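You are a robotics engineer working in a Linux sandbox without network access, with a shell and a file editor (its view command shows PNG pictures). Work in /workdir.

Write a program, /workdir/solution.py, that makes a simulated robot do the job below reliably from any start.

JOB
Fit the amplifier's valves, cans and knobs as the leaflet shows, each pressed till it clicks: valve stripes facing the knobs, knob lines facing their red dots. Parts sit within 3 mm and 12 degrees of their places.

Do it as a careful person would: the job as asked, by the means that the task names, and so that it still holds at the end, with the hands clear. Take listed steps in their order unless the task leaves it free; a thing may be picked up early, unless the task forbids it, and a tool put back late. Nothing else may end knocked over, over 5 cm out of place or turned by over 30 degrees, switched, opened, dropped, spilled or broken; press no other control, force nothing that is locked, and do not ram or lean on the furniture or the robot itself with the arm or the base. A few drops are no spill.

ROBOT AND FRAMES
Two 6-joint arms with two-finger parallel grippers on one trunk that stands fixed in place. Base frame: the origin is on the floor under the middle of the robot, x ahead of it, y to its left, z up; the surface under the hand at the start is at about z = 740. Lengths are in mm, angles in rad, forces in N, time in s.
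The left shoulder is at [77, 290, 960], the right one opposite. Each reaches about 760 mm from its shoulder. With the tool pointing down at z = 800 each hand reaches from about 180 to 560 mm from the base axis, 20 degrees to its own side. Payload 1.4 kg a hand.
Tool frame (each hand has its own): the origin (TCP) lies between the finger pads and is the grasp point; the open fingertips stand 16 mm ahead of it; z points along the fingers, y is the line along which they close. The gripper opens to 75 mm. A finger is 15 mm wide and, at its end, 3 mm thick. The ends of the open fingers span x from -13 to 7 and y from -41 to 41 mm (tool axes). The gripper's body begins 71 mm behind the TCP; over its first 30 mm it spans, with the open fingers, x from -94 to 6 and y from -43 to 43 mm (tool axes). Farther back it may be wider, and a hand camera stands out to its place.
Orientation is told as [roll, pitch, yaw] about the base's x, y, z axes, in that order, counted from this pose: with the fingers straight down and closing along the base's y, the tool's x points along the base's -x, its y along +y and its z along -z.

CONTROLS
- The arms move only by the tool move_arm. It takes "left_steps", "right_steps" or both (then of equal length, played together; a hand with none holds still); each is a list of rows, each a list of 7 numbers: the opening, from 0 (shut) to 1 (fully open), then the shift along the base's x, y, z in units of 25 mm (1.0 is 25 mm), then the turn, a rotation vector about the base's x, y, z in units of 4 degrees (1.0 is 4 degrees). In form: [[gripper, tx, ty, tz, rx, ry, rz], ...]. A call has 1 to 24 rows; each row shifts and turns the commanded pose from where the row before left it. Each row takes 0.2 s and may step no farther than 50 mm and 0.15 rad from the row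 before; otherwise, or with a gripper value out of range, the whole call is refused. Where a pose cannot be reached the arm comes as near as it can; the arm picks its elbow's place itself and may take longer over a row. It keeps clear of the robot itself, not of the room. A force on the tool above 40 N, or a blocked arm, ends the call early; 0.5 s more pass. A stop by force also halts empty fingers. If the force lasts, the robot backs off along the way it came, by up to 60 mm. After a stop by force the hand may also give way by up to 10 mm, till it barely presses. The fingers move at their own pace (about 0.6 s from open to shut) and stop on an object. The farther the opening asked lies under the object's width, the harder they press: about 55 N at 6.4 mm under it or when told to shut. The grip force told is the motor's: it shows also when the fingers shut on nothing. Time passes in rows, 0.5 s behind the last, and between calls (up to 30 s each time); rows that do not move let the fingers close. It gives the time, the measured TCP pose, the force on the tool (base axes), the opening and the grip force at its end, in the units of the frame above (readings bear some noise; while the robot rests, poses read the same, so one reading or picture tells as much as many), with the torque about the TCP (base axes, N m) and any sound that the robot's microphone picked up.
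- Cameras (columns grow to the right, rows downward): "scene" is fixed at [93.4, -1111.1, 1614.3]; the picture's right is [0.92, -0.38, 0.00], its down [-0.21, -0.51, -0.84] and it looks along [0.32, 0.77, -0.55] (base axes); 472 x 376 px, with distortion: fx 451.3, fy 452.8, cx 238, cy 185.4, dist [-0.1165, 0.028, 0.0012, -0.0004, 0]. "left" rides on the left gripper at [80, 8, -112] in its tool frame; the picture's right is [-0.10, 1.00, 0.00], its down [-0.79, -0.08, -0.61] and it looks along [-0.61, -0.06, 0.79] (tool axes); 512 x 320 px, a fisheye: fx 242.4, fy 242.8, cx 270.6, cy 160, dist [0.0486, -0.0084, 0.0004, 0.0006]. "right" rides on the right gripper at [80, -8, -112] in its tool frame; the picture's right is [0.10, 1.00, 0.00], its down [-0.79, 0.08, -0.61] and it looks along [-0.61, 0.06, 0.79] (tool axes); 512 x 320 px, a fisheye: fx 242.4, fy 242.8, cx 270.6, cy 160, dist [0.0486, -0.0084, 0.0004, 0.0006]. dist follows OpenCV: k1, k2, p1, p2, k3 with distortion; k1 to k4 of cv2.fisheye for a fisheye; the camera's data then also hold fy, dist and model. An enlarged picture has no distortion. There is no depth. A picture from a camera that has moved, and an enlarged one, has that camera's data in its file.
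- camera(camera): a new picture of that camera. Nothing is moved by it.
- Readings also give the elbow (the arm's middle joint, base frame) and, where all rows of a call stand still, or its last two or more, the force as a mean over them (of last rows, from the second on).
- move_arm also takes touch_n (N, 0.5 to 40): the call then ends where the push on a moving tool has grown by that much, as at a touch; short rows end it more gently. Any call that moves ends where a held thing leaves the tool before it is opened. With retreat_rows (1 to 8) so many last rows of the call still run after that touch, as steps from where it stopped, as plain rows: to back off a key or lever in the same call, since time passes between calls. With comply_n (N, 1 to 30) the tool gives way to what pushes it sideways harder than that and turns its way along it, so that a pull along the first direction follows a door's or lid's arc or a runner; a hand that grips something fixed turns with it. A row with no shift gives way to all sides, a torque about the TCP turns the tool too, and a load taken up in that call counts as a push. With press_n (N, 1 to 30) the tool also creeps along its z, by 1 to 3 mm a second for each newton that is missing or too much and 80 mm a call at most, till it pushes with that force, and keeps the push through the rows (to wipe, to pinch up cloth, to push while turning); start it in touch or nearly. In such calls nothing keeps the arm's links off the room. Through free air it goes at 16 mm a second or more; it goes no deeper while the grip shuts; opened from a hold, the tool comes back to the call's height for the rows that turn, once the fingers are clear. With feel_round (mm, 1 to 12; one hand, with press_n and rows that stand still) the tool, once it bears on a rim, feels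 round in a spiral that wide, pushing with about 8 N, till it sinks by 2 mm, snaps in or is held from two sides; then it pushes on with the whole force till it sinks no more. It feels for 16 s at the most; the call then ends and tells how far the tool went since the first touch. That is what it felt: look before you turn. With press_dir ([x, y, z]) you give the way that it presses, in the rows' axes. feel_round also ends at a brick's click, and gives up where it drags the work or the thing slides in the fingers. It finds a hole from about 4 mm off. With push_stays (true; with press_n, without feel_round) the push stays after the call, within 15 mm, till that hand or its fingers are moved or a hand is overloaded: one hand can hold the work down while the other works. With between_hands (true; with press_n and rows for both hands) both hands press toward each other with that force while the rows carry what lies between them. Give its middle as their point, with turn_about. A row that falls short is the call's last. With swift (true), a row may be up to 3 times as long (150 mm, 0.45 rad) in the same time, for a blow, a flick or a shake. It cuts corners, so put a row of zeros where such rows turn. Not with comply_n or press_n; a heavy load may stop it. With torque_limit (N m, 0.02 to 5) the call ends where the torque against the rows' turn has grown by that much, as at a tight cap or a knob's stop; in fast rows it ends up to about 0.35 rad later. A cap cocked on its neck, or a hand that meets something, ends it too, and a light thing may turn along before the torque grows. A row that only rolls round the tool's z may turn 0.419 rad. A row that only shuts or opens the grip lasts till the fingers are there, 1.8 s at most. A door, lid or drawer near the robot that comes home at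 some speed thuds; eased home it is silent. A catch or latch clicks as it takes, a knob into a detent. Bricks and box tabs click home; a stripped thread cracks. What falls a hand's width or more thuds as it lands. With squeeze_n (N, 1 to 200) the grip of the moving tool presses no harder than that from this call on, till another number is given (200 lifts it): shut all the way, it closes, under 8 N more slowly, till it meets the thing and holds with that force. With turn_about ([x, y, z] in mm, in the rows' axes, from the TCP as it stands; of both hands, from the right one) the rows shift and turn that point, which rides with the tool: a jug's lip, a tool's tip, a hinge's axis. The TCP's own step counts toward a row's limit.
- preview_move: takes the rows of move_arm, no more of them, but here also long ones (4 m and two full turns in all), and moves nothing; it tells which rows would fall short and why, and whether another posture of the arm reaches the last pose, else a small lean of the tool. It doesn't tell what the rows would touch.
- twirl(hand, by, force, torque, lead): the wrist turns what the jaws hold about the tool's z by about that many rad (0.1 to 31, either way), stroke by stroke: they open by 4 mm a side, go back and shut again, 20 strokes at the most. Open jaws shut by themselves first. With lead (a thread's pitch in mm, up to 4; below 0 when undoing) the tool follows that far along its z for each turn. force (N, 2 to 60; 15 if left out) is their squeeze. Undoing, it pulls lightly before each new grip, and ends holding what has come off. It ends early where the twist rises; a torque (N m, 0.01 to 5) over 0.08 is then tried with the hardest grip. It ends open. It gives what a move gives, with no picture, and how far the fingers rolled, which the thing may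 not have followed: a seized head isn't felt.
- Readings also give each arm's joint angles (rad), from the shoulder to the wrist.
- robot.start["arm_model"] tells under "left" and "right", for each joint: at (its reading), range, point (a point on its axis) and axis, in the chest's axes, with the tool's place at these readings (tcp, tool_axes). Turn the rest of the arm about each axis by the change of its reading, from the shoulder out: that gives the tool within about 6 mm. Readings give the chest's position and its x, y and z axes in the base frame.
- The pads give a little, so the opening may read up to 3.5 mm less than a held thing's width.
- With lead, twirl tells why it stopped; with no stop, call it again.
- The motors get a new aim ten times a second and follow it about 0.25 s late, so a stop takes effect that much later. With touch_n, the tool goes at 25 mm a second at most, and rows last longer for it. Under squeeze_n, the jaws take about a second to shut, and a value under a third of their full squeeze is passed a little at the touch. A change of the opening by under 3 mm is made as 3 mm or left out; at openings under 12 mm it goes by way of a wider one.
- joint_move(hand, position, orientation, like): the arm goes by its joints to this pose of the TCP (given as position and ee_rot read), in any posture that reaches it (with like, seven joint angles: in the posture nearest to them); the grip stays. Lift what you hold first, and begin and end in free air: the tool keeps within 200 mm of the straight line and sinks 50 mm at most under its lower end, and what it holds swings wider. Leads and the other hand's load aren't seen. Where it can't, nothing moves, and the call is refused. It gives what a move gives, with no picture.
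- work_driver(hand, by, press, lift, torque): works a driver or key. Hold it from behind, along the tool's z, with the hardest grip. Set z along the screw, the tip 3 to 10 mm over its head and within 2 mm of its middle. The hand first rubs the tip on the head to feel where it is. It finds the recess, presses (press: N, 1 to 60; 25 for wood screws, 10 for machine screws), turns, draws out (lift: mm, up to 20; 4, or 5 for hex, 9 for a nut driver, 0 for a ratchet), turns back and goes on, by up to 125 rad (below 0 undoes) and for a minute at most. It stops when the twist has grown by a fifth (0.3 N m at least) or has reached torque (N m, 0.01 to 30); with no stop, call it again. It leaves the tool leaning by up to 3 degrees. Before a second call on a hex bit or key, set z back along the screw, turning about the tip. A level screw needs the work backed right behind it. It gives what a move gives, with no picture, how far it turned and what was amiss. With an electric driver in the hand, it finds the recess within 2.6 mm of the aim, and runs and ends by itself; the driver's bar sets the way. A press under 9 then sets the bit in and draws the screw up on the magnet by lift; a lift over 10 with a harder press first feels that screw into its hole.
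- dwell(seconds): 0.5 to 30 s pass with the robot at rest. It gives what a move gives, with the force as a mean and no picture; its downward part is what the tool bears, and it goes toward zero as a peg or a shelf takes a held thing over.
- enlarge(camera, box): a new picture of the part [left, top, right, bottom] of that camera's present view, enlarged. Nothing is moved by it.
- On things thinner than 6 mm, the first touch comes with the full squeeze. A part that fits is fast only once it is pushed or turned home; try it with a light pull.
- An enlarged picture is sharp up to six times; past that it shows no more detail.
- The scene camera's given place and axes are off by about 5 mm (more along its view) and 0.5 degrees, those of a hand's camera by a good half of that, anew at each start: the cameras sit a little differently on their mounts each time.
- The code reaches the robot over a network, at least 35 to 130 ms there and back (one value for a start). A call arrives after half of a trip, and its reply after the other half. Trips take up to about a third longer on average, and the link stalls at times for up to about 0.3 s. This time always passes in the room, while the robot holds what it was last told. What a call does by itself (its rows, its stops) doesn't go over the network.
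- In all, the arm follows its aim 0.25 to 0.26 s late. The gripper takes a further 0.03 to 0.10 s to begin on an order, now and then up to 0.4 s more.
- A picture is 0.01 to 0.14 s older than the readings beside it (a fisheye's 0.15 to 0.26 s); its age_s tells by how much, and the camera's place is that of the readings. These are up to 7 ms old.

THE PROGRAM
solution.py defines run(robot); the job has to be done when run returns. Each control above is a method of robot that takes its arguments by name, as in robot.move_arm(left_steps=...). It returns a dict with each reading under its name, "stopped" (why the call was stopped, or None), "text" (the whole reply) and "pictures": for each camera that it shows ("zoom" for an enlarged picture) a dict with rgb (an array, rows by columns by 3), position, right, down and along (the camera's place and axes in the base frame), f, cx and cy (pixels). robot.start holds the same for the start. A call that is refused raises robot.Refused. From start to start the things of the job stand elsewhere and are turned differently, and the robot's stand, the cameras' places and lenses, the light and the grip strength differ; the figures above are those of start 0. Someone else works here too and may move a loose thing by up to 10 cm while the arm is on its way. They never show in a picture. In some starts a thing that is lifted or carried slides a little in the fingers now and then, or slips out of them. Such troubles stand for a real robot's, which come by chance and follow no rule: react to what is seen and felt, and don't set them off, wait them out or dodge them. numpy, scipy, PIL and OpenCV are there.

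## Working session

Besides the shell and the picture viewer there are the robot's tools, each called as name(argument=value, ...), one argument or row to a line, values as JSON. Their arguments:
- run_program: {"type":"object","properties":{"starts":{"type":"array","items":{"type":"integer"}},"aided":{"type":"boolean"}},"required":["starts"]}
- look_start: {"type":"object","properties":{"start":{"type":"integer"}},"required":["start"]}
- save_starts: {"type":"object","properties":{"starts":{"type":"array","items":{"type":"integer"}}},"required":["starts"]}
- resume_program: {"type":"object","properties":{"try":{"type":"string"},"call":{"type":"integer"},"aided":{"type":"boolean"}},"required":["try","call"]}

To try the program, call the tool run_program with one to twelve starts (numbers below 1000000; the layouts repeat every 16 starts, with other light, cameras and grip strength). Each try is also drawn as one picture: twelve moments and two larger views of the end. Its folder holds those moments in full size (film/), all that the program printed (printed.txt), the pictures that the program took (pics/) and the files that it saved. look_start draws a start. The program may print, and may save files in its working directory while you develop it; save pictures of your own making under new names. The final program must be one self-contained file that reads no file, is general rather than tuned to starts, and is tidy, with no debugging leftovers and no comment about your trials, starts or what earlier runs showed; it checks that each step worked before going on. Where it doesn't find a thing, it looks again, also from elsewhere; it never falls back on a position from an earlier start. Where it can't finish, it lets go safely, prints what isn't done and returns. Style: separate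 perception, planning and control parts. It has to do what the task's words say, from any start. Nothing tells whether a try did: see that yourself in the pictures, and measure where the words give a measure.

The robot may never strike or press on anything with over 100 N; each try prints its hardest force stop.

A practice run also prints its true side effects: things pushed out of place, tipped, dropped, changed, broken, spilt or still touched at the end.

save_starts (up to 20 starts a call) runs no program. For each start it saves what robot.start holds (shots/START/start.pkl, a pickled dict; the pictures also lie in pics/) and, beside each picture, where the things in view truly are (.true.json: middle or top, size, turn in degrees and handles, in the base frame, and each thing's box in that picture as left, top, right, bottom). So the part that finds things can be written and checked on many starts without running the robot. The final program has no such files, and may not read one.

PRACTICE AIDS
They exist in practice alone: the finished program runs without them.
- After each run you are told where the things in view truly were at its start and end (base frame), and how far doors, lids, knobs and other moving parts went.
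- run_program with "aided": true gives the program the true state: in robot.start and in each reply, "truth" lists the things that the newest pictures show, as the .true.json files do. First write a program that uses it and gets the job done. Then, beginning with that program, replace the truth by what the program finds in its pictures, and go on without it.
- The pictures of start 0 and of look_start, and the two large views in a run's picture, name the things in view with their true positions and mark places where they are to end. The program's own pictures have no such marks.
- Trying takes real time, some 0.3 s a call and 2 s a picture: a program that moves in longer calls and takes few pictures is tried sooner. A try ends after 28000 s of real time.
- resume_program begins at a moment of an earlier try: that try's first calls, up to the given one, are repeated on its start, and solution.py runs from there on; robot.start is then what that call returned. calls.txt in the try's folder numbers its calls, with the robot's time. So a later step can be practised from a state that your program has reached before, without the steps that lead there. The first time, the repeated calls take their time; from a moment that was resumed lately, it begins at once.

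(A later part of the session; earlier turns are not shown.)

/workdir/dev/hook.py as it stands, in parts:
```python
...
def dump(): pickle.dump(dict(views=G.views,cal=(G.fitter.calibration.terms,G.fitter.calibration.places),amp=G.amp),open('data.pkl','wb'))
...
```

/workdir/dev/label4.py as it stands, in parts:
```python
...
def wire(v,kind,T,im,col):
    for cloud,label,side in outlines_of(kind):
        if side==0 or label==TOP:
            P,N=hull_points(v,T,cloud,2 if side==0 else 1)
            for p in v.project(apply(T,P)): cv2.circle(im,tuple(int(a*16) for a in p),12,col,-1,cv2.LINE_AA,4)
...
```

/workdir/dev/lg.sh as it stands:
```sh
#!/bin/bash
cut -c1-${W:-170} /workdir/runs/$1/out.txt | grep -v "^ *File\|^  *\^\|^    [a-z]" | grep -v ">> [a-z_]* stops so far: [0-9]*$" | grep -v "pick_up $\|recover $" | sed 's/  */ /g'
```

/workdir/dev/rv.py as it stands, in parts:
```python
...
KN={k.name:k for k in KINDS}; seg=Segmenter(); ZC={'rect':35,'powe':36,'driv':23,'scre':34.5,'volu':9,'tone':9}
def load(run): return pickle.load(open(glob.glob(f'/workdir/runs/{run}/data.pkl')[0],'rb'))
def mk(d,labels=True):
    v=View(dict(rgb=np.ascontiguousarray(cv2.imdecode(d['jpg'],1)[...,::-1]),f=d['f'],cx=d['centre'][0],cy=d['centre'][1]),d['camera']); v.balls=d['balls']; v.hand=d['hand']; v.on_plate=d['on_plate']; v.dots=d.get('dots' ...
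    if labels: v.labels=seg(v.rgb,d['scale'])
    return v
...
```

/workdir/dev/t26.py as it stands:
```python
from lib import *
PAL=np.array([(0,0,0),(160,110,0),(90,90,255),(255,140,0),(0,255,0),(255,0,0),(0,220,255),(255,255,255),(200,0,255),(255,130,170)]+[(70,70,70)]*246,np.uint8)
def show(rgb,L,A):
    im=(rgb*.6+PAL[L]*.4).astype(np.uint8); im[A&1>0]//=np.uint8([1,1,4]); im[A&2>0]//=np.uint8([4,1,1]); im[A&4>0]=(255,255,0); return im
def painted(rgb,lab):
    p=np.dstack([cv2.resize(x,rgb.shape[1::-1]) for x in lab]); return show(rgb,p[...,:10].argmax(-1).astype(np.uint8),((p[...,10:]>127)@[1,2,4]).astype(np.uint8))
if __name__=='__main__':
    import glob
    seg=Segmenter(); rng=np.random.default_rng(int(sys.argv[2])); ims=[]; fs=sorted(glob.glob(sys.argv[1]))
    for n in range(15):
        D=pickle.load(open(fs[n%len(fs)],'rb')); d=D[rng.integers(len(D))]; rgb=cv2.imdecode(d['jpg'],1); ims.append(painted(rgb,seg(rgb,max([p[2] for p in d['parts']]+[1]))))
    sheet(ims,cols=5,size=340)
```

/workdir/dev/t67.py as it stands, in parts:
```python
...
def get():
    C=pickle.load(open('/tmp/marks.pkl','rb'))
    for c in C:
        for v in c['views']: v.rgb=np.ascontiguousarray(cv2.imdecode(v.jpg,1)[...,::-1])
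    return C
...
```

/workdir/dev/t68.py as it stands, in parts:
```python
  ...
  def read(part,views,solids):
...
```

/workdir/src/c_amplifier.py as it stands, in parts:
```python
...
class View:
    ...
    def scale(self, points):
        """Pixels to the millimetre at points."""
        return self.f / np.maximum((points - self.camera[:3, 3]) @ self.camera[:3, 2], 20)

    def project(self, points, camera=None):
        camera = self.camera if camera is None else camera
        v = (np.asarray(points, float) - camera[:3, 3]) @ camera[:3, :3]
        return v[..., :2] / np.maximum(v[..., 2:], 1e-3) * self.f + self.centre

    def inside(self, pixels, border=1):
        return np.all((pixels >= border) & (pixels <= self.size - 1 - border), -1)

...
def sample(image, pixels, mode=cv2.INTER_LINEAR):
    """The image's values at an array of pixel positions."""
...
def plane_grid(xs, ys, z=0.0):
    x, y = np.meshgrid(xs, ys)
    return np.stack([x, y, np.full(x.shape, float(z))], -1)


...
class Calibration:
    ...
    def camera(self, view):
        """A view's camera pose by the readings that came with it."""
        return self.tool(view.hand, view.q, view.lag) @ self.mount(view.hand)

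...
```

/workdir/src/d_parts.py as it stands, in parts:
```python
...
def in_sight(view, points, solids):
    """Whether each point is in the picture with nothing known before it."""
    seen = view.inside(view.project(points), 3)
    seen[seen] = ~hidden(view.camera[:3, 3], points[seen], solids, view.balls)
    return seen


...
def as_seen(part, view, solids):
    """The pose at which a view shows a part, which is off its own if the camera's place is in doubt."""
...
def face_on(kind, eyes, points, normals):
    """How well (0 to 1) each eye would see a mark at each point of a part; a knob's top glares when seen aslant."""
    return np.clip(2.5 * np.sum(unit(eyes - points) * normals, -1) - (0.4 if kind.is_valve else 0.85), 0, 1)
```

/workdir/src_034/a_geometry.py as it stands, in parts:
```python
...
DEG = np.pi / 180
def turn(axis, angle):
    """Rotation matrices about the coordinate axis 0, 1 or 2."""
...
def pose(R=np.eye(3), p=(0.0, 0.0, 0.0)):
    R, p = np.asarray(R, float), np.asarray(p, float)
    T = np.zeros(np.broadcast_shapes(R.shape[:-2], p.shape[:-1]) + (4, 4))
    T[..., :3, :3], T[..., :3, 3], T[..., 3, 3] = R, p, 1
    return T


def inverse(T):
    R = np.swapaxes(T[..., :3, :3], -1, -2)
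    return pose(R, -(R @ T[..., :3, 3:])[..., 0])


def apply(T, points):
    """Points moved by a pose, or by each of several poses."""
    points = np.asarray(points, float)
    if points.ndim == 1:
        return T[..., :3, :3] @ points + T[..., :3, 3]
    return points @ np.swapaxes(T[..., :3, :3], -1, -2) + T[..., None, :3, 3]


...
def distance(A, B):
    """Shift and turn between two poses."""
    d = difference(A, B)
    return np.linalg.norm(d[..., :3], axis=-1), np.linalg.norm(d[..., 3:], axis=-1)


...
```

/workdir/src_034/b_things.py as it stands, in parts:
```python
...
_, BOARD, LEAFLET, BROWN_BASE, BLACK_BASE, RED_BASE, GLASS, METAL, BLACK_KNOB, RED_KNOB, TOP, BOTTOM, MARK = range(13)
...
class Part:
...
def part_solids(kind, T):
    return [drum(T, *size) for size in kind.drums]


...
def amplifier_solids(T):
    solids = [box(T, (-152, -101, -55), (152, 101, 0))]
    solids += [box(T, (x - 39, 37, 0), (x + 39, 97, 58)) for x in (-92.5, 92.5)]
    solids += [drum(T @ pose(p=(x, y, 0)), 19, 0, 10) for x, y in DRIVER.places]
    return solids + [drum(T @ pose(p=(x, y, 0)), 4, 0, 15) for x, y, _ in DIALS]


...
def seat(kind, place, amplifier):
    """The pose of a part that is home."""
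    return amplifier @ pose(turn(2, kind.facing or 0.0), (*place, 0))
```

View /workdir/view/a.png

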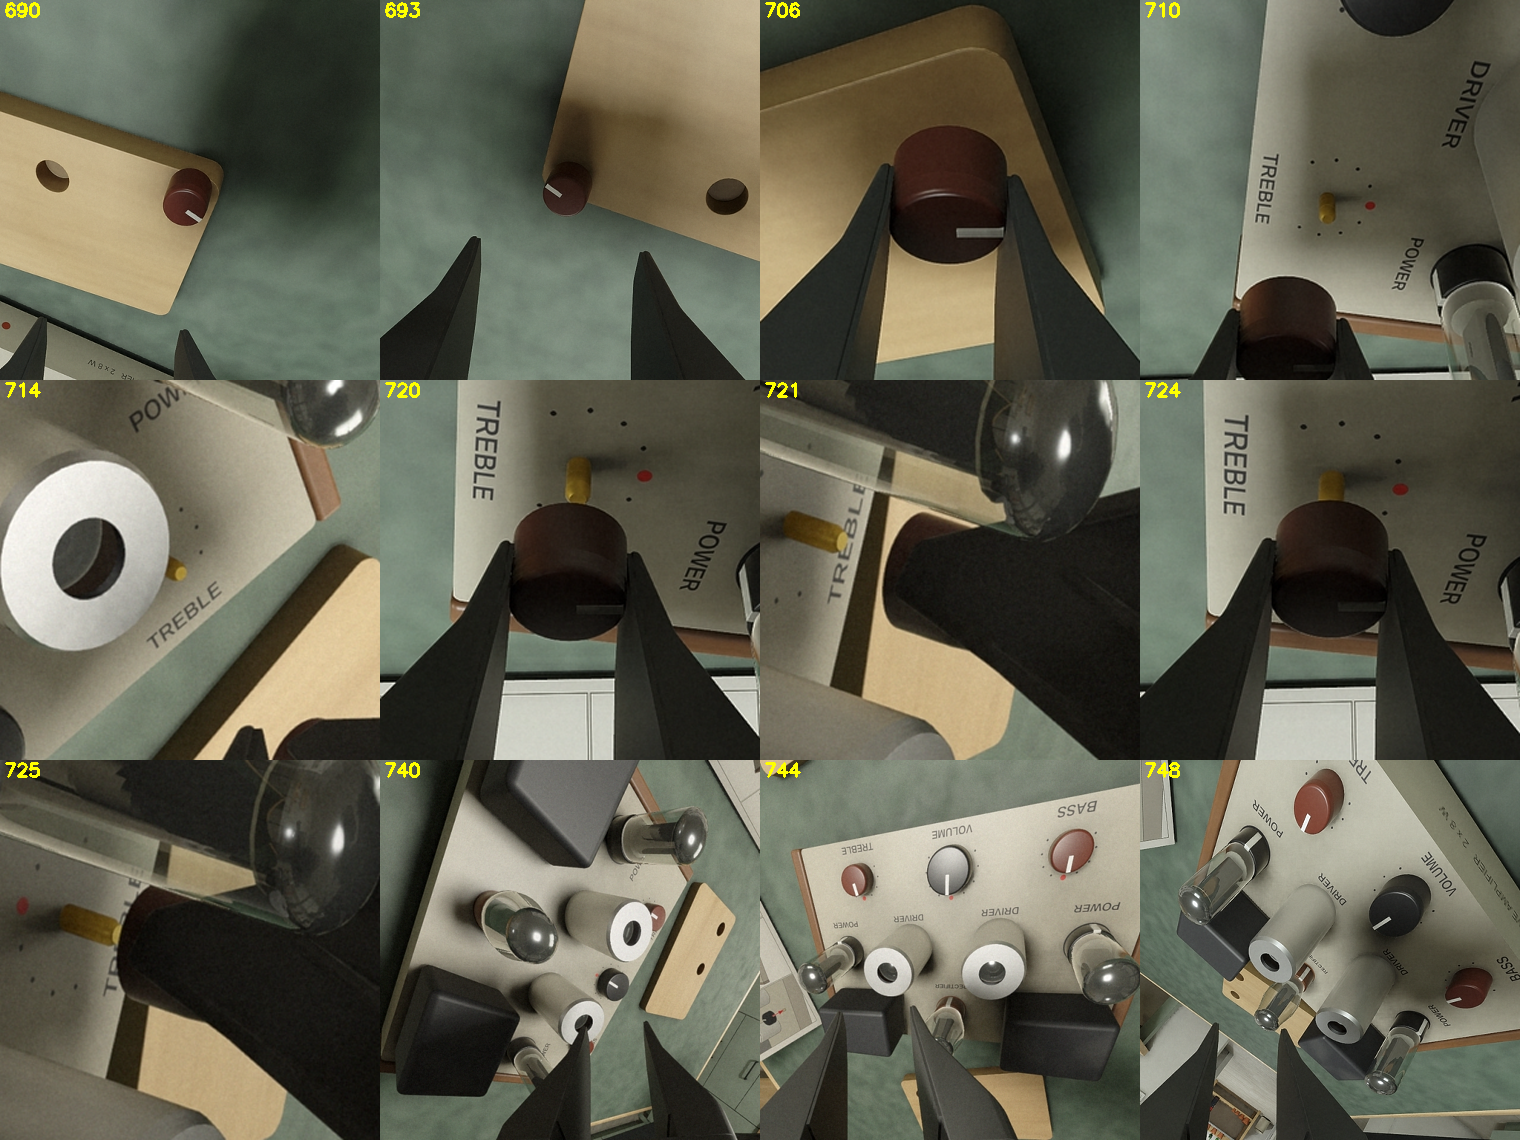

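```bash
cd /workdir; cat dev/t67.py | cut -c1-240; cat > dev/t81.py <<'E'
"""roll errors along the life of each fitted part"""
import re,glob,sys,pickle,numpy as np
for p in sorted(glob.glob(f'/workdir/runs/{sys.argv[1]}_*/out.txt')):
    seq=[]; name=None
    for l in open(p):
        if ' examine ' in l and 'TROUBLE' not in l: seq=[]
        m=re.search(r'(examine|sight_in|fit_held): v\[?\(?(\d+).* roll (-?\d+)',l)
        if m: seq.append(f"{m[1][0]}{m[2]}:{m[3]}"); last=int(m[3])
        if 'hand_over:' in l: seq.append('H')
        m=re.search(r' fit (\w+) ',l)
        if m: name=m[1]; seq.append('|')
        if 'let_in: True' in l and name!='screening':
            if any(abs(int(s.split(':')[1]))>=5 for s in seq[-2:] if ':' in s): print(p.split('/')[-2],name,' '.join(seq))
E
python dev/t81.py '03[124]'
```

```text
"""mark benchmark: python t67.py make RUNGLOB | python t67.py"""
from rv import *
import copy
def cases(pat):
    out=[]
    for p in sorted(glob.glob(f'/workdir/runs/{pat}/data.pkl')):
        D=pickle.load(open(p,'rb')); V=D['views']; i=0; runs=[]
        for i,d in enumerate(V):
            if not d['held'] or KN[d['held'][1]].facing is None: continue
            key=(d['held'][0],d['held'][4])
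            if not runs or runs[-1][0]!=key or runs[-1][1][-1]!=i-1: runs.append((key,[]))
            runs[-1][1].append(i)
        for key,idx in runs:
            al=[i for i in idx if V[i]['tag'].endswith('align') and V[i]['hand']==key[0]]
            if not al: continue
            j=al[min(1,len(al)-1)]; d=V[j]; kind=KN[d['held'][1]]; T=d['held'][3]@inverse(d['held'][2]); W=d['amp']@inverse(D['amp'])
            ts=[t for t in (d['truth'] or [])+(V[min(j+1,len(V)-1)]['truth'] or []) if t['name']==kind.name and np.linalg.norm(apply(W,np.array(t['centre'],float))-apply(T,(0,0,ZC[kind.name[:4]])))<12 and t['tilt']<15]
            if not ts: continue
            yaw=ts[0]['yaw']*DEG+np.arctan2(W[1,0],W[0,0])+kind.facing; Tt=T@pose(turn(2,yaw-np.arctan2(T[1,0],T[0,0]))); grasp=inverse(Tt)@d['held'][3]
            for i in idx:
                e=V[i]; tag=e['tag'].split('/')[-1]
                if tag not in('inspect','align') or e['hand']!=key[0] or (tag=='align' and i not in al[:2]): continue
                vs=[mk(e)]
                if i+1 in idx and V[i+1]['tag']==e['tag'] and V[i+1]['hand']!=key[0]: vs.append(mk(V[i+1]))
                for v in vs: v.slack=.2 if v.dots>=12 else .5 if v.dots else 1.5 if tag=='align' else .8 if v.hand==key[0] else 2.; v.jpg=v.d['jpg']; v.rgb=None; v.d=None
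                amp=e['amp']; sol=amplifier_solids(amp)+[s for k,pl in e['fitted'] for s in part_solids(KN[k],seat(KN[k],pl,amp))]
                out.append(dict(src=(p.split('/')[-2].split('start')[1],i),tag=tag,kind=kind.name,tool=e['held'][3],T=e['held'][3]@inverse(grasp),views=vs,sol=sol))
    return out
def get():
    C=pickle.load(open('/tmp/marks.pkl','rb'))
    for c in C:
        for v in c['views']: v.rgb=np.ascontiguousarray(cv2.imdecode(v.jpg,1)[...,::-1])
    return C
def evaluate(C,read,verbose=False):
    E={}
    for c in C:
        kind=KN[c['kind']]; part=Part(kind,c['fit']); read(part,c['views'],c['sol']); r=(inverse(c['fit'])@part.pose); e=np.arctan2(r[1,0],r[0,0])/DEG
        ok=part.oriented(16); E.setdefault(('valve' if kind.is_valve else 'knob',c['tag'],len(c['views'])),[]).append(abs(e) if ok else np.nan)
        if verbose and ok and abs(e)>6: print(c['src'],c['kind'],c['tag'],len(c['views']),round(e),part.oriented(6))
    for k,e in sorted(E.items()): e=np.array(e); g=e[~np.isnan(e)]; print(k,len(e),'read',len(g),np.percentile(g,[50,75,90,100]).round(1) if len(g) else '')
if __name__=='__main__':
    if len(sys.argv)>2:
        C=cases(sys.argv[2]); pickle.dump(C,open('/tmp/marks.pkl','wb')); C=get()
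        for c in C: c['fit']=fit_held(KN[c['kind']],c['T'],c['tool'],c['views'],c['sol'],2)[0]
        for c in C:
            for v in c['views']: v.rgb=None
        pickle.dump(C,open('/tmp/marks.pkl','wb'))
    evaluate(get(),read_mark,True)
031_start76 tone e180:-1 s183:-1 f184:2 | f189:23
031_start77 driver H | f113:6 f115:7
031_start79 tone e186:-0 s189:-0 f190:1 | f193:8 f195:3
031_start79 tone e197:-2 s200:-2 f201:0 H H H H | f221:42 f223:42
031_start87 power H | f67:-9 f69:-9
031_start87 tone H | f178:7 f180:-2
032_start100 volume H | f154:-6 f156:-6
032_start103 power H | f54:7 f56:7
032_start103 tone H | f200:6 f202:-1 f204:6
032_start105 tone e171:5 s174:5 f175:4 | f178:5 f180:1
032_start106 volume e123:3 s126:3 f127:4 | f130:5 f132:-1
032_start95 tone e175:-2 s178:-2 f179:-1 | f182:13 f184:2
032_start97 tone e162:-1 s165:-1 f166:-1 | f169:7 f171:6
032_start97 tone e173:-1 s176:-1 f177:-1 | f180:-6 f182:-3
034_start144 driver e84:1 s87:1 f88:1 | f91:6 f93:5 f95:5
034_start145 tone e162:-1 s165:-1 f166:-1 | f169:7 f171:5
034_start146 tone e157:-3 s160:-3 f161:-3 | f164:7 f166:1
034_start148 tone e180:-2 s183:-2 f184:-2 H H | f201:5 f203:3
034_start151 power H | f87:6 f89:6 f91:7
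034_start151 tone H | f204:1 f206:5
034_start153 tone e182:1 s185:1 f186:1 | f191:-5 f193:-6
034_start158 tone e189:1 s192:1 f193:1 | f196:-5 f198:-2
```

```bash
cd /workdir/dev; cat rv.py | cut -c1-250 | head -30; sed -i 's/ok=part.oriented(16)/ok=part.odds[np.arange(-16,17)].sum()>.9/; s/,part.oriented(6))/,part.oriented())/' t67.py; time python t67.py make '03[24]_*'
```

```text
"""python dev/rv.py RUN "idx" [cols size mode]"""
import os; os.environ['OMP_NUM_THREADS']=os.environ['OPENBLAS_NUM_THREADS']='1'
from lib import *
from t26 import painted
import glob
KN={k.name:k for k in KINDS}; seg=Segmenter(); ZC={'rect':35,'powe':36,'driv':23,'scre':34.5,'volu':9,'tone':9}
def load(run): return pickle.load(open(glob.glob(f'/workdir/runs/{run}/data.pkl')[0],'rb'))
def mk(d,labels=True):
    v=View(dict(rgb=np.ascontiguousarray(cv2.imdecode(d['jpg'],1)[...,::-1]),f=d['f'],cx=d['centre'][0],cy=d['centre'][1]),d['camera']); v.balls=d['balls']; v.hand=d['hand']; v.on_plate=d['on_plate']; v.dots=d.get('dots',12*v.on_plate); v.q,v.lag=d['
    if labels: v.labels=seg(v.rgb,d['scale'])
    return v
def wire(v,kind,T,im,col):
    for cloud,label,side in outlines_of(kind):
        if side==0 or label==TOP:
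            P,N=hull_points(v,T,cloud,2.5 if side==0 else 1.5)
            for p in v.project(apply(T,P)): cv2.circle(im,tuple(int(a*16) for a in np.clip(p,-999,999)),16,col,-1,cv2.LINE_AA,4)
if __name__=='__main__':
    D=load(sys.argv[1]); idx=list(eval(sys.argv[2])); mode=sys.argv[5] if len(sys.argv)>5 else 'p'; ims=[]
    for i in idx:
        d=D['views'][i]; v=mk(d); g=(255*(v.rgb/255.)**.7).astype(np.uint8); im=painted(g,v.labels) if 'p' in mode else g
        if 'w' in mode:
            if d['held']: wire(v,KN[d['held'][1]],d['held'][3]@inverse(d['held'][2]),im,(255,255,0))
            for n,T,_ in d['loose']:
                if v.scale(T[:3,3])<6: wire(v,KN[n],T,im,(0,255,0))
        ims.append(im)
    sheet(ims,cols=int(sys.argv[3]) if len(sys.argv)>3 else 4,size=int(sys.argv[4]) if len(sys.argv)>4 else 384,labels=[f"{i} {D['views'][i]['hand'][0]} {D['views'][i]['tag'].split('/')[-1]}" for i in idx])
('102', 176) tone knob align 2 -6 True
('103', 196) tone knob inspect 2 6 True
('95', 179) tone knob inspect 1 11 True
('knob', 'align', 2) 138 read 95 [1. 3. 4. 6.]
('knob', 'inspect', 1) 69 read 37 [ 2.  3.  4. 11.]
('knob', 'inspect', 2) 29 read 29 [2. 3. 5. 6.]
('valve', 'align', 2) 240 read 200 [1. 1. 2. 4.]
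('valve', 'inspect', 1) 120 read 59 [1. 1. 2. 5.]
('valve', 'inspect', 2) 5 read 5 [1.  1.  1.6 2. ]
real	2m56.388s
user	2m49.931s
sys	0m6.662s
```

```bash
cd /workdir; W=150 dev/lg.sh 034_start151 | grep -v "vs edges" | awk '/v\[\(87/{f=1} {a[NR]=$0} f&&!d{for(i=NR-22;i<=NR;i++)print a[i]; d=1}'; echo; W=150 dev/lg.sh 032_start103 | grep -v "vs edges" | awk '/v\[\(54/{f=1} {a[NR]=$0} f&&!d{for(i=NR-20;i<=NR;i++)print a[i]; d=1}'
```

```text
 447 #184 let_in: True (18: z17.2 [ 0.2 -0.3]) (7: z8.1 [ 0.7 -0.3]) (0: z1.1 [ 0.5 -0.1])
 452 #186 >> move_arm heard: snap
 454 #186 push: 25N z -0.2 xy [434.1 169.6]
 458 #188 survey 
 527 #221 survey: views 74 boards [array([ 515.6, -113. ]), array([514.1, 352. ])] leaf (array([812. , 114.2]), -92) to[ 401 -165 749] to[375 343
 527 #221 examine power valve left [536.6 502.8 754.6]
 558 #228 examine: v[74, 75, 76] [535.8 502.1 755. ] err[-2.7 0.3 0. ] tilt 90/90 oriented False n=9
 558 #228 close_in left cost 5.4 open 24.0 off 2.9 h 35 z [ 2.2 1.5 -9.6] y 0.00
 568 #231 sight_in: v77 shift [-1. 0.4 0.3] err[-3.7 0.7 0.3] tilt 90/90
 577 #236 close_in: miss [ 1.3 0.5 -1. ]
 580 #238 lift: width 28.6
 580 #239 fit_held: v[(78, 'l0')] play 1 d[ 0.1 -0. -0.3 0.1 -0.4] score 0.92 sight 1.00 err[-3.7 0.5 1.1] tilt 89/90
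 597 #246 fit_held: v[(79, 'l0'), (80, 'r0')] play 2 d[-0.4 0. -0.4 -0.1 -0.5] score 0.88 sight 2.00 err[ 1.5 0.2 -0.8] tilt 53/53
 597 #246 inspect: oriented True 1.00
 597 #246 plan_meeting: 4.5
 597 #246 hand_over left
 610 #253 fit_held: v[(81, 'l0'), (82, 'r19'), (83, 'r17')] play 3 d[ 0.6 -0.5 0.1 1. 0.2] score 0.91 sight 2.78 err[ 1.4 -0.4 -0.3] tilt 53/
 626 #262 hand_over: width 28.6
 626 #263 fit_held: v[(84, 'r17')] play 1 d[-0.6 -0.1 -0.3 -0.6 0.7] score 0.91 sight 1.00 err[ 2.2 -0.6 -0.1] tilt 53/53
 626 #263 inspect: oriented True 1.00
 626 #263 fit power valve right z [ 0.1 -0.1 -10. ] cost 1.0
 645 #270 approach: anchor (86, 22)
 645 #272 fit_held: v[(87, 'r34'), (88, 'l23')] play 3 d[-0.8 -1.2 0.9 0.3 -0.6] score 0.94 sight 1.79 err[ 0.2 -1. 0.3] tilt 1/1 roll 6

 279 #123 fit_held: v[(39, 'r12'), (40, 'l39')] play 1.5 d[ 0.2 0.2 -0.3 0.1 -0.2] score 0.88 sight 1.98 err[-0.5 -0.6 0.7] tilt 0/0 roll 1
 286 #126 let_in: True (18: z18.9 [-0.6 -0.1]) (7: z10.6 [0.4 0.9]) (0: z1.3 [ 0.1 -0. ])
 290 #127 push: 25N z 1.4 xy [430.2 169.8]
 290 #128 >> move_arm heard: snap | stopped in row 11 (right hand): the arm was blocked; the commanded pose is now the measured one
 294 #130 push: 30N z 0.2 xy [430.5 168.7]
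 298 #132 examine power valve left [534.5 502.2 754.3]
 317 #140 examine: v[41, 42, 43] [534.9 502.3 754.1] err[-2.2 -0.1 -0.8] tilt 91/90 oriented False n=9
 326 #143 sight_in: v44 shift [ 0.2 -0.5 -0.2] err[-2. -0.6 -1. ] tilt 91/90
 338 #150 grip: width 28.8 miss [0.4 1.1 0.5]
 340 #152 fit_held: v[(45, 'l0')] play 1 d[-0.2 -0.2 -0.5 0.1 0.3] score 0.95 sight 1.00 err[-2.6 0.3 -0.8] tilt 90/89
 356 #158 fit_held: v[(46, 'l0'), (47, 'r16')] play 2 d[-0.8 0. -0.4 -0. -0.3] score 0.92 sight 1.98 err[ 0.5 -1. -0.4] tilt 81/80
 356 #158 inspect: oriented True 1.00
 356 #158 plan_meeting: 4.6
 356 #158 hand_over left
 369 #166 fit_held: v[(48, 'l0'), (49, 'r10'), (50, 'r0')] play 3 d[ 1.3 -0.2 0.9 0.4 0.5] score 0.78 sight 2.77 err[ 0.6 -0.4 -0. ] tilt 64/6
 384 #174 hand_over: width 28.6
 384 #175 fit_held: v[(51, 'r0')] play 1 d[-0.5 -0.4 -0.5 -0.3 -0.2] score 0.81 sight 1.00 err[ 2.3 -0.8 0.7] tilt 65/64
 384 #175 inspect: oriented True 1.00
 384 #175 fit power valve right z [ 0. 0. -10.] cost 1.0
 400 #181 approach: anchor (53, 26)
 400 #183 fit_held: v[(54, 'r34'), (55, 'l26')] play 3 d[-0.2 -0.1 -0.4 0.3 0.5] score 0.87 sight 1.76 err[-0.1 -1.7 -0.5] tilt 0/0 roll 7
```

```bash
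cd /workdir/dev; cat > t82.py <<'E'
from t67 import *
C=[c for c in get() if 'knob' in c['kind']]
def line_turn(part,view,solids,s0=0.5,dbg=False):
    kind=part.kind
    along,across=np.arange(3.5,kind.width/2-1.6,0.5),np.linspace(-4,4,41)
    points=apply(as_seen(part,view,solids),plane_grid(along,across,kind.top))
    light=np.log(sample(np.float32(view.rgb[...,1]),view.project(points))+8)
    light=ndimage.uniform_filter(light,3)
    dark,bright=np.percentile(light,(25,85),axis=0)
    line=np.clip((light-dark)/(bright-dark+1e-3)*2.5-0.75,0,1)
    middles=across@line/(line.sum(0)+1e-6)
    spread=np.sqrt(np.sum(line*(across[:,None]-middles)**2,0)/(line.sum(0)+1e-6))
    face=face_on(kind,view.camera[:3,3],points[20],part.pose[:3,2])
    good=(spread<1.1)&(spread>0.55)&(bright-dark>0.15)&in_sight(view,points[20],solids)&(face>0.1)
    if good.sum()<6: return None
    noise=0.6/view.scale(part.middle)
    A=np.vstack([np.column_stack([along,np.ones_like(along)])[good]/noise,(0,1/s0)]); b=np.append(middles[good]/noise,0)
    x=np.linalg.lstsq(A,b,rcond=None)[0]; sd=np.sqrt(np.linalg.inv(A.T@A)[0,0])
    return x[0]/DEG,sd/DEG,x[1],good.mean(),float(np.median(bright-dark)),float(face.mean()),float(view.scale(part.middle))
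if __name__=='__main__':
  for s0 in (0.3,0.6,1.5):
    E={}
    for c in C:
        kind=KN[c['kind']]
        for off in (0,8):
            part=Part(kind,c['fit']@pose(turn(2,off*DEG)))
            for k,v in enumerate(c['views']):
                r=line_turn(part,v,c['sol'],s0)
                E.setdefault((c['kind'][:4],c['tag'],k,off),[]).append(np.nan if r is None else abs(r[0]+off))
                if r and abs(r[0]+off)>4 and s0==0.6 and off==0: print(c['src'],c['kind'],c['tag'],k,np.round(r,2).tolist())
    print('s0',s0)
    for k,e in sorted(E.items()): e=np.array(e); g=e[~np.isnan(e)]; print(' ',k,len(e),'read',len(g),np.percentile(g,[50,75,90,100]).round(1) if len(g) else '')
E
python t82.py
```

```text
s0 0.3
  ('tone', 'align', 0, 0) 92 read 53 [0.7 1.4 2.6 9.4]
  ('tone', 'align', 0, 8) 92 read 60 [0.8 1.7 2.9 7.1]
  ('tone', 'align', 1, 0) 92 read 45 [0.9 1.3 2.6 9.7]
  ('tone', 'align', 1, 8) 92 read 46 [0.9 1.4 3.7 7.2]
  ('tone', 'inspect', 0, 0) 65 read 35 [1.  3.  6.  7.4]
  ('tone', 'inspect', 0, 8) 65 read 38 [0.9 1.7 3.3 6. ]
  ('tone', 'inspect', 1, 0) 19 read 17 [0.7 1.4 2.3 3.1]
  ('tone', 'inspect', 1, 8) 19 read 16 [0.9 1.7 2.  3.7]
  ('volu', 'align', 0, 0) 46 read 36 [0.6 0.9 1.8 9.3]
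  ('volu', 'align', 0, 8) 46 read 38 [0.4 0.8 1.8 2.7]
  ('volu', 'align', 1, 0) 46 read 33 [ 0.4  0.8  1.1 36.3]
  ('volu', 'align', 1, 8) 46 read 36 [ 0.3  0.7  1.  38.7]
  ('volu', 'inspect', 0, 0) 33 read 26 [0.5 0.9 3.  3.2]
  ('volu', 'inspect', 0, 8) 33 read 27 [0.6 1.2 2.1 3.4]
  ('volu', 'inspect', 1, 0) 10 read 9 [0.3 0.5 0.6 0.8]
  ('volu', 'inspect', 1, 8) 10 read 9 [0.5 0.6 0.9 1.3]
('92', 151) volume knob align 0 [-5.96, 2.12, -0.55, 0.25, 0.36, 0.12, 3.71]
('92', 153) volume knob align 0 [-10.34, 1.56, 0.48, 0.38, 0.37, 0.13, 3.7]
('92', 159) tone knob inspect 0 [-6.41, 1.35, -0.67, 0.8, 0.54, 0.15, 3.7]
('92', 160) tone knob inspect 0 [-4.81, 1.33, -0.97, 0.87, 0.63, 0.16, 3.7]
('92', 164) tone knob align 0 [-7.68, 1.2, -0.77, 0.93, 0.48, 0.19, 3.69]
('95', 179) tone knob inspect 0 [5.21, 1.08, 0.69, 1.0, 1.49, 1.0, 3.71]
('96', 167) tone knob inspect 0 [5.04, 3.83, 0.04, 0.4, 0.3, 0.14, 3.65]
('145', 154) tone knob inspect 0 [-5.51, 1.33, -0.42, 0.87, 0.58, 0.65, 3.7]
('147', 165) volume knob align 1 [41.94, 1.36, -3.96, 0.46, 0.36, 0.51, 3.68]
('153', 175) tone knob inspect 0 [-4.81, 1.19, 0.66, 0.93, 1.37, 1.0, 3.72]
('155', 147) tone knob inspect 0 [-4.38, 3.05, -0.62, 0.4, 1.24, 0.21, 3.68]
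('158', 196) tone knob align 1 [4.05, 2.16, 0.81, 0.6, 0.53, 0.22, 3.69]
('158', 198) tone knob align 1 [4.19, 1.5, 0.71, 0.8, 0.54, 0.3, 3.7]
('158', 217) tone knob align 1 [-7.48, 2.96, -0.54, 0.4, 0.41, 0.29, 3.68]
s0 0.6
  ('tone', 'align', 0, 0) 92 read 53 [0.6 1.1 2.  7.7]
  ('tone', 'align', 0, 8) 92 read 60 [0.8 1.5 2.7 5.9]
  ('tone', 'align', 1, 0) 92 read 45 [0.6 0.9 2.2 7.5]
  ('tone', 'align', 1, 8) 92 read 46 [0.7 1.1 2.1 6.1]
  ('tone', 'inspect', 0, 0) 65 read 35 [0.6 2.5 4.9 6.4]
  ('tone', 'inspect', 0, 8) 65 read 38 [0.6 1.5 2.6 5.3]
  ('tone', 'inspect', 1, 0) 19 read 17 [0.6 1.1 1.7 2.1]
  ('tone', 'inspect', 1, 8) 19 read 16 [0.9 1.2 1.7 2.9]
  ('volu', 'align', 0, 0) 46 read 36 [ 0.5  0.9  1.3 10.3]
  ('volu', 'align', 0, 8) 46 read 38 [0.5 1.  2.3 3.6]
  ('volu', 'align', 1, 0) 46 read 33 [ 0.4  0.6  0.7 41.9]
  ('volu', 'align', 1, 8) 46 read 36 [ 0.4  0.6  1.6 40.6]
  ('volu', 'inspect', 0, 0) 33 read 26 [0.5 1.  1.8 3.5]
  ('volu', 'inspect', 0, 8) 33 read 27 [0.7 1.1 2.9 4. ]
  ('volu', 'inspect', 1, 0) 10 read 9 [0.3 0.6 0.6 0.7]
  ('volu', 'inspect', 1, 8) 10 read 9 [0.5 0.6 1.  1.7]
s0 1.5
  ('tone', 'align', 0, 0) 92 read 53 [0.6 1.  1.7 8.5]
  ('tone', 'align', 0, 8) 92 read 60 [0.7 2.5 3.5 4.9]
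  ('tone', 'align', 1, 0) 92 read 45 [0.5 0.9 2.4 4.3]
  ('tone', 'align', 1, 8) 92 read 46 [0.7 1.  2.1 5.6]
  ('tone', 'inspect', 0, 0) 65 read 35 [0.5 2.  4.9 6.1]
  ('tone', 'inspect', 0, 8) 65 read 38 [0.6 1.9 4.8 5.6]
  ('tone', 'inspect', 1, 0) 19 read 17 [0.8 1.  1.5 1.9]
  ('tone', 'inspect', 1, 8) 19 read 16 [0.9 1.3 1.8 2.6]
  ('volu', 'align', 0, 0) 46 read 36 [ 0.5  0.9  1.2 11. ]
  ('volu', 'align', 0, 8) 46 read 38 [0.5 1.1 2.5 3.9]
  ('volu', 'align', 1, 0) 46 read 33 [ 0.4  0.7  0.9 44. ]
  ('volu', 'align', 1, 8) 46 read 36 [ 0.4  0.6  3.  41.2]
  ('volu', 'inspect', 0, 0) 33 read 26 [0.6 1.1 1.9 3.7]
  ('volu', 'inspect', 0, 8) 33 read 27 [0.7 1.1 3.2 4.3]
  ('volu', 'inspect', 1, 0) 10 read 9 [0.3 0.5 0.6 0.8]
  ('volu', 'inspect', 1, 8) 10 read 9 [0.5 0.6 1.1 1.8]
```

```bash
cd /workdir/dev; cat > t83.py <<'E'
from t82 import *
ims=[]
for c in C:
    if c['src'] in (('95',179),('153',175),('145',154),('92',164)):
        kind=KN[c['kind']]; v=c['views'][0]; T=c['fit']; im=v.rgb.copy(); im=(255*(im/255.)**.6).astype(np.uint8); wire(v,kind,T,im,(255,255,0))
        p=v.project(apply(T,kind.middle)).astype(int); ims.append(cv2.resize(im[p[1]-100:p[1]+100,p[0]-100:p[0]+100],(380,380)))
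        g=np.linspace(-16,16,380); r=sample(v.rgb,v.project(apply(T,plane_grid(g,g,kind.top)))); r=(255*(r/255.)**.6).astype(np.uint8); cv2.circle(r,(190,190),int(12.5*380/32),(255,255,0)); cv2.line(r,(190,190),(380,190),(0,255,0)); ims.append(r)
        print(c['src'],(inverse(c['tool'])@T)[:3,2].round(3),(inverse(c['T'])@T)[:3,2:].round(3).T)
cv2.imwrite('/workdir/view/a.png',np.vstack([np.hstack(ims[i:i+4]) for i in (0,4)])[...,::-1])
E
python t83.py
```

```text
('92', 164) [-0.52 -0.   -0.86] [[-0.   -0.    1.  ]
 [-0.01 -0.    0.01]]
('95', 179) [ 0.01 -0.   -1.  ] [[-0.    0.    1.  ]
 [-0.99  0.32 -0.06]]
('145', 154) [-0.28  0.   -0.96] [[-0.01  0.01  1.  ]
 [ 0.48  0.13 -0.4 ]]
('153', 175) [-0. -0. -1.] [[ 0.01 -0.01  1.  ]
 [-0.83  0.34  0.  ]]
```

View /workdir/view/a.png

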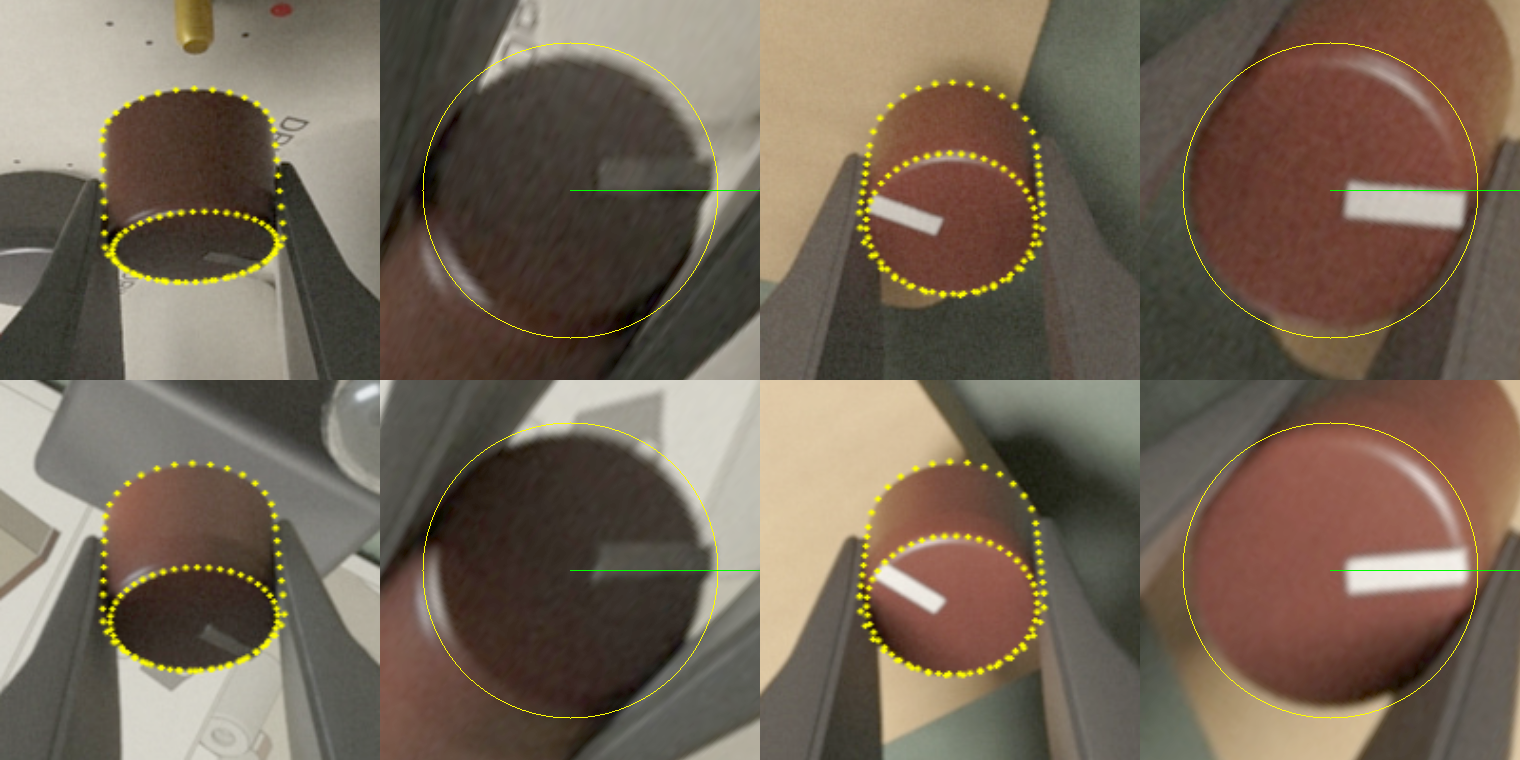

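```bash
cd /workdir/dev; cat > t84.py <<'E'
"""knob line benchmark with each picture's own truth"""
from rv import *
import copy
out=[]
for p in sorted(glob.glob('/workdir/runs/03[24]_*/data.pkl')):
    D=pickle.load(open(p,'rb')); V=D['views']
    for i,e in enumerate(V):
        tag=e['tag'].split('/')[-1]
        if tag not in('inspect','align','sight_in','review','hand_over'): continue
        amp=e['amp']; W=amp@inverse(D['amp']); sol=amplifier_solids(amp)+[s for k,pl in e['fitted'] for s in part_solids(KN[k],seat(KN[k],pl,amp))]
        if tag=='review': cands=[(KN[k],seat(KN[k],pl,amp)) for k,pl in e['fitted']]
        elif tag=='sight_in': cands=[(KN[n],T) for n,T,_ in e['loose']]
        else:
            nxt=next((x for x in V[i+1:i+4] if x['held'] and x['held'][0]==e['held'][0] and x['held'][4]==e['held'][4] and np.abs(x['held'][2]-e['held'][2]).max()>0),e)
            cands=[(KN[e['held'][1]],e['held'][3]@inverse(nxt['held'][2]))]
        v=None
        for kind,T in cands:
            if 'knob' not in kind.name or T[2,2]<.97: continue
            ts=[t for t in e['truth'] or [] if t['name']==kind.name and np.linalg.norm(apply(W,np.array(t['centre'],float))-apply(T,kind.middle))<8 and t['tilt']<12]
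            if not ts: continue
            yaw=ts[0]['yaw']*DEG+np.arctan2(W[1,0],W[0,0])+kind.facing; T=T@pose(turn(2,yaw-np.arctan2(T[1,0],T[0,0])))
            if v is None: v=mk(e); v.jpg=e['jpg']; v.rgb=None; v.d=None; v.slack=1.5 if not v.dots and (not e['held'] or e['held'][0]!=v.hand) else .5; v.labels={l:v.labels[l] for l in (BLACK_KNOB,RED_KNOB,TOP,BOTTOM,MARK)}
            if not v.inside(v.project(T[:3,3]),30): continue
            own=bool(e['held']) and e['held'][0]==v.hand
            out.append(dict(src=(p.split('/')[-2].split('start')[1],i),tag=tag+'*'*own,kind=kind.name,fit=T,views=[v],sol=[s for s in sol if s.distance(apply(T,kind.middle))>0]))
print(len(out)); pickle.dump(out,open('/tmp/lines.pkl','wb'))
E
time python t84.py; cat > t85.py <<'E'
from rv import *
C=pickle.load(open('/tmp/lines.pkl','rb'))
for c in C:
    for v in c['views']:
        if v.rgb is None: v.rgb=np.ascontiguousarray(cv2.imdecode(v.jpg,1)[...,::-1])
    c['fit']=as_seen(Part(KN[c['kind']],c['fit']),c['views'][0],c['sol'])
for c in C: c['views'][0].slack=.5
def bench(f,offs=(0,8),show=3.5):
    E={}
    for c in C:
        for off in offs:
            r=f(Part(KN[c['kind']],c['fit']@pose(turn(2,off*DEG))),c['views'][0],c['sol'])
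            E.setdefault((c['kind'][:4],c['tag']),[]).append(np.nan if r is None else abs(r[0]+off))
            if r and abs(r[0]+off)>show: print(c['src'],c['kind'],c['tag'],off,np.round(r,2).tolist())
    for k,e in sorted(E.items()): e=np.array(e); g=e[~np.isnan(e)]; print(' ',k,len(e),'read',len(g),np.percentile(g,[50,75,90,100]).round(1) if len(g) else '')
if __name__=='__main__':
    src=open('t82.py').read(); exec(src[src.index('def line_turn'):src.index("if __name__")].replace('face>0.1','face>0.3').replace('good.sum()<6','good.mean()<.6'))
    bench(lambda *a:line_turn(*a,1.0),(0,))
E
python t85.py
```

```text
688
('105', 197) volume knob review 0 [3.88, 1.34, -0.5, 1.0, 1.05, 1.0, 1.48]
('153', 195) tone knob review 0 [3.83, 3.85, 0.44, 0.87, 0.41, 0.91, 1.19]
('158', 199) tone knob align 0 [8.03, 1.16, 0.54, 0.93, 0.55, 0.31, 3.69]
  ('tone', 'align') 93 read 37 [0.5 0.6 1.  8. ]
  ('tone', 'align*') 93 read 49 [0.5 1.  1.6 3.2]
  ('tone', 'inspect') 3 read 3 [1.1 1.3 1.5 1.5]
  ('tone', 'inspect*') 39 read 21 [0.3 0.8 1.3 1.5]
  ('tone', 'review') 182 read 131 [0.3 0.7 1.  3.8]
  ('tone', 'sight_in') 41 read 30 [0.4 0.5 1.1 1.2]
  ('volu', 'align') 46 read 28 [0.4 0.5 0.7 0.9]
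  ('volu', 'align*') 46 read 26 [0.4 0.7 0.8 1. ]
  ('volu', 'inspect') 3 read 3 [0.7 1.  1.2 1.3]
  ('volu', 'inspect*') 21 read 8 [0.4 0.6 0.6 0.7]
  ('volu', 'review') 92 read 67 [0.4 0.7 0.8 3.9]
  ('volu', 'sight_in') 29 read 18 [0.2 0.5 0.5 0.5]
real	0m34.294s
user	0m32.818s
sys	0m1.462s
```

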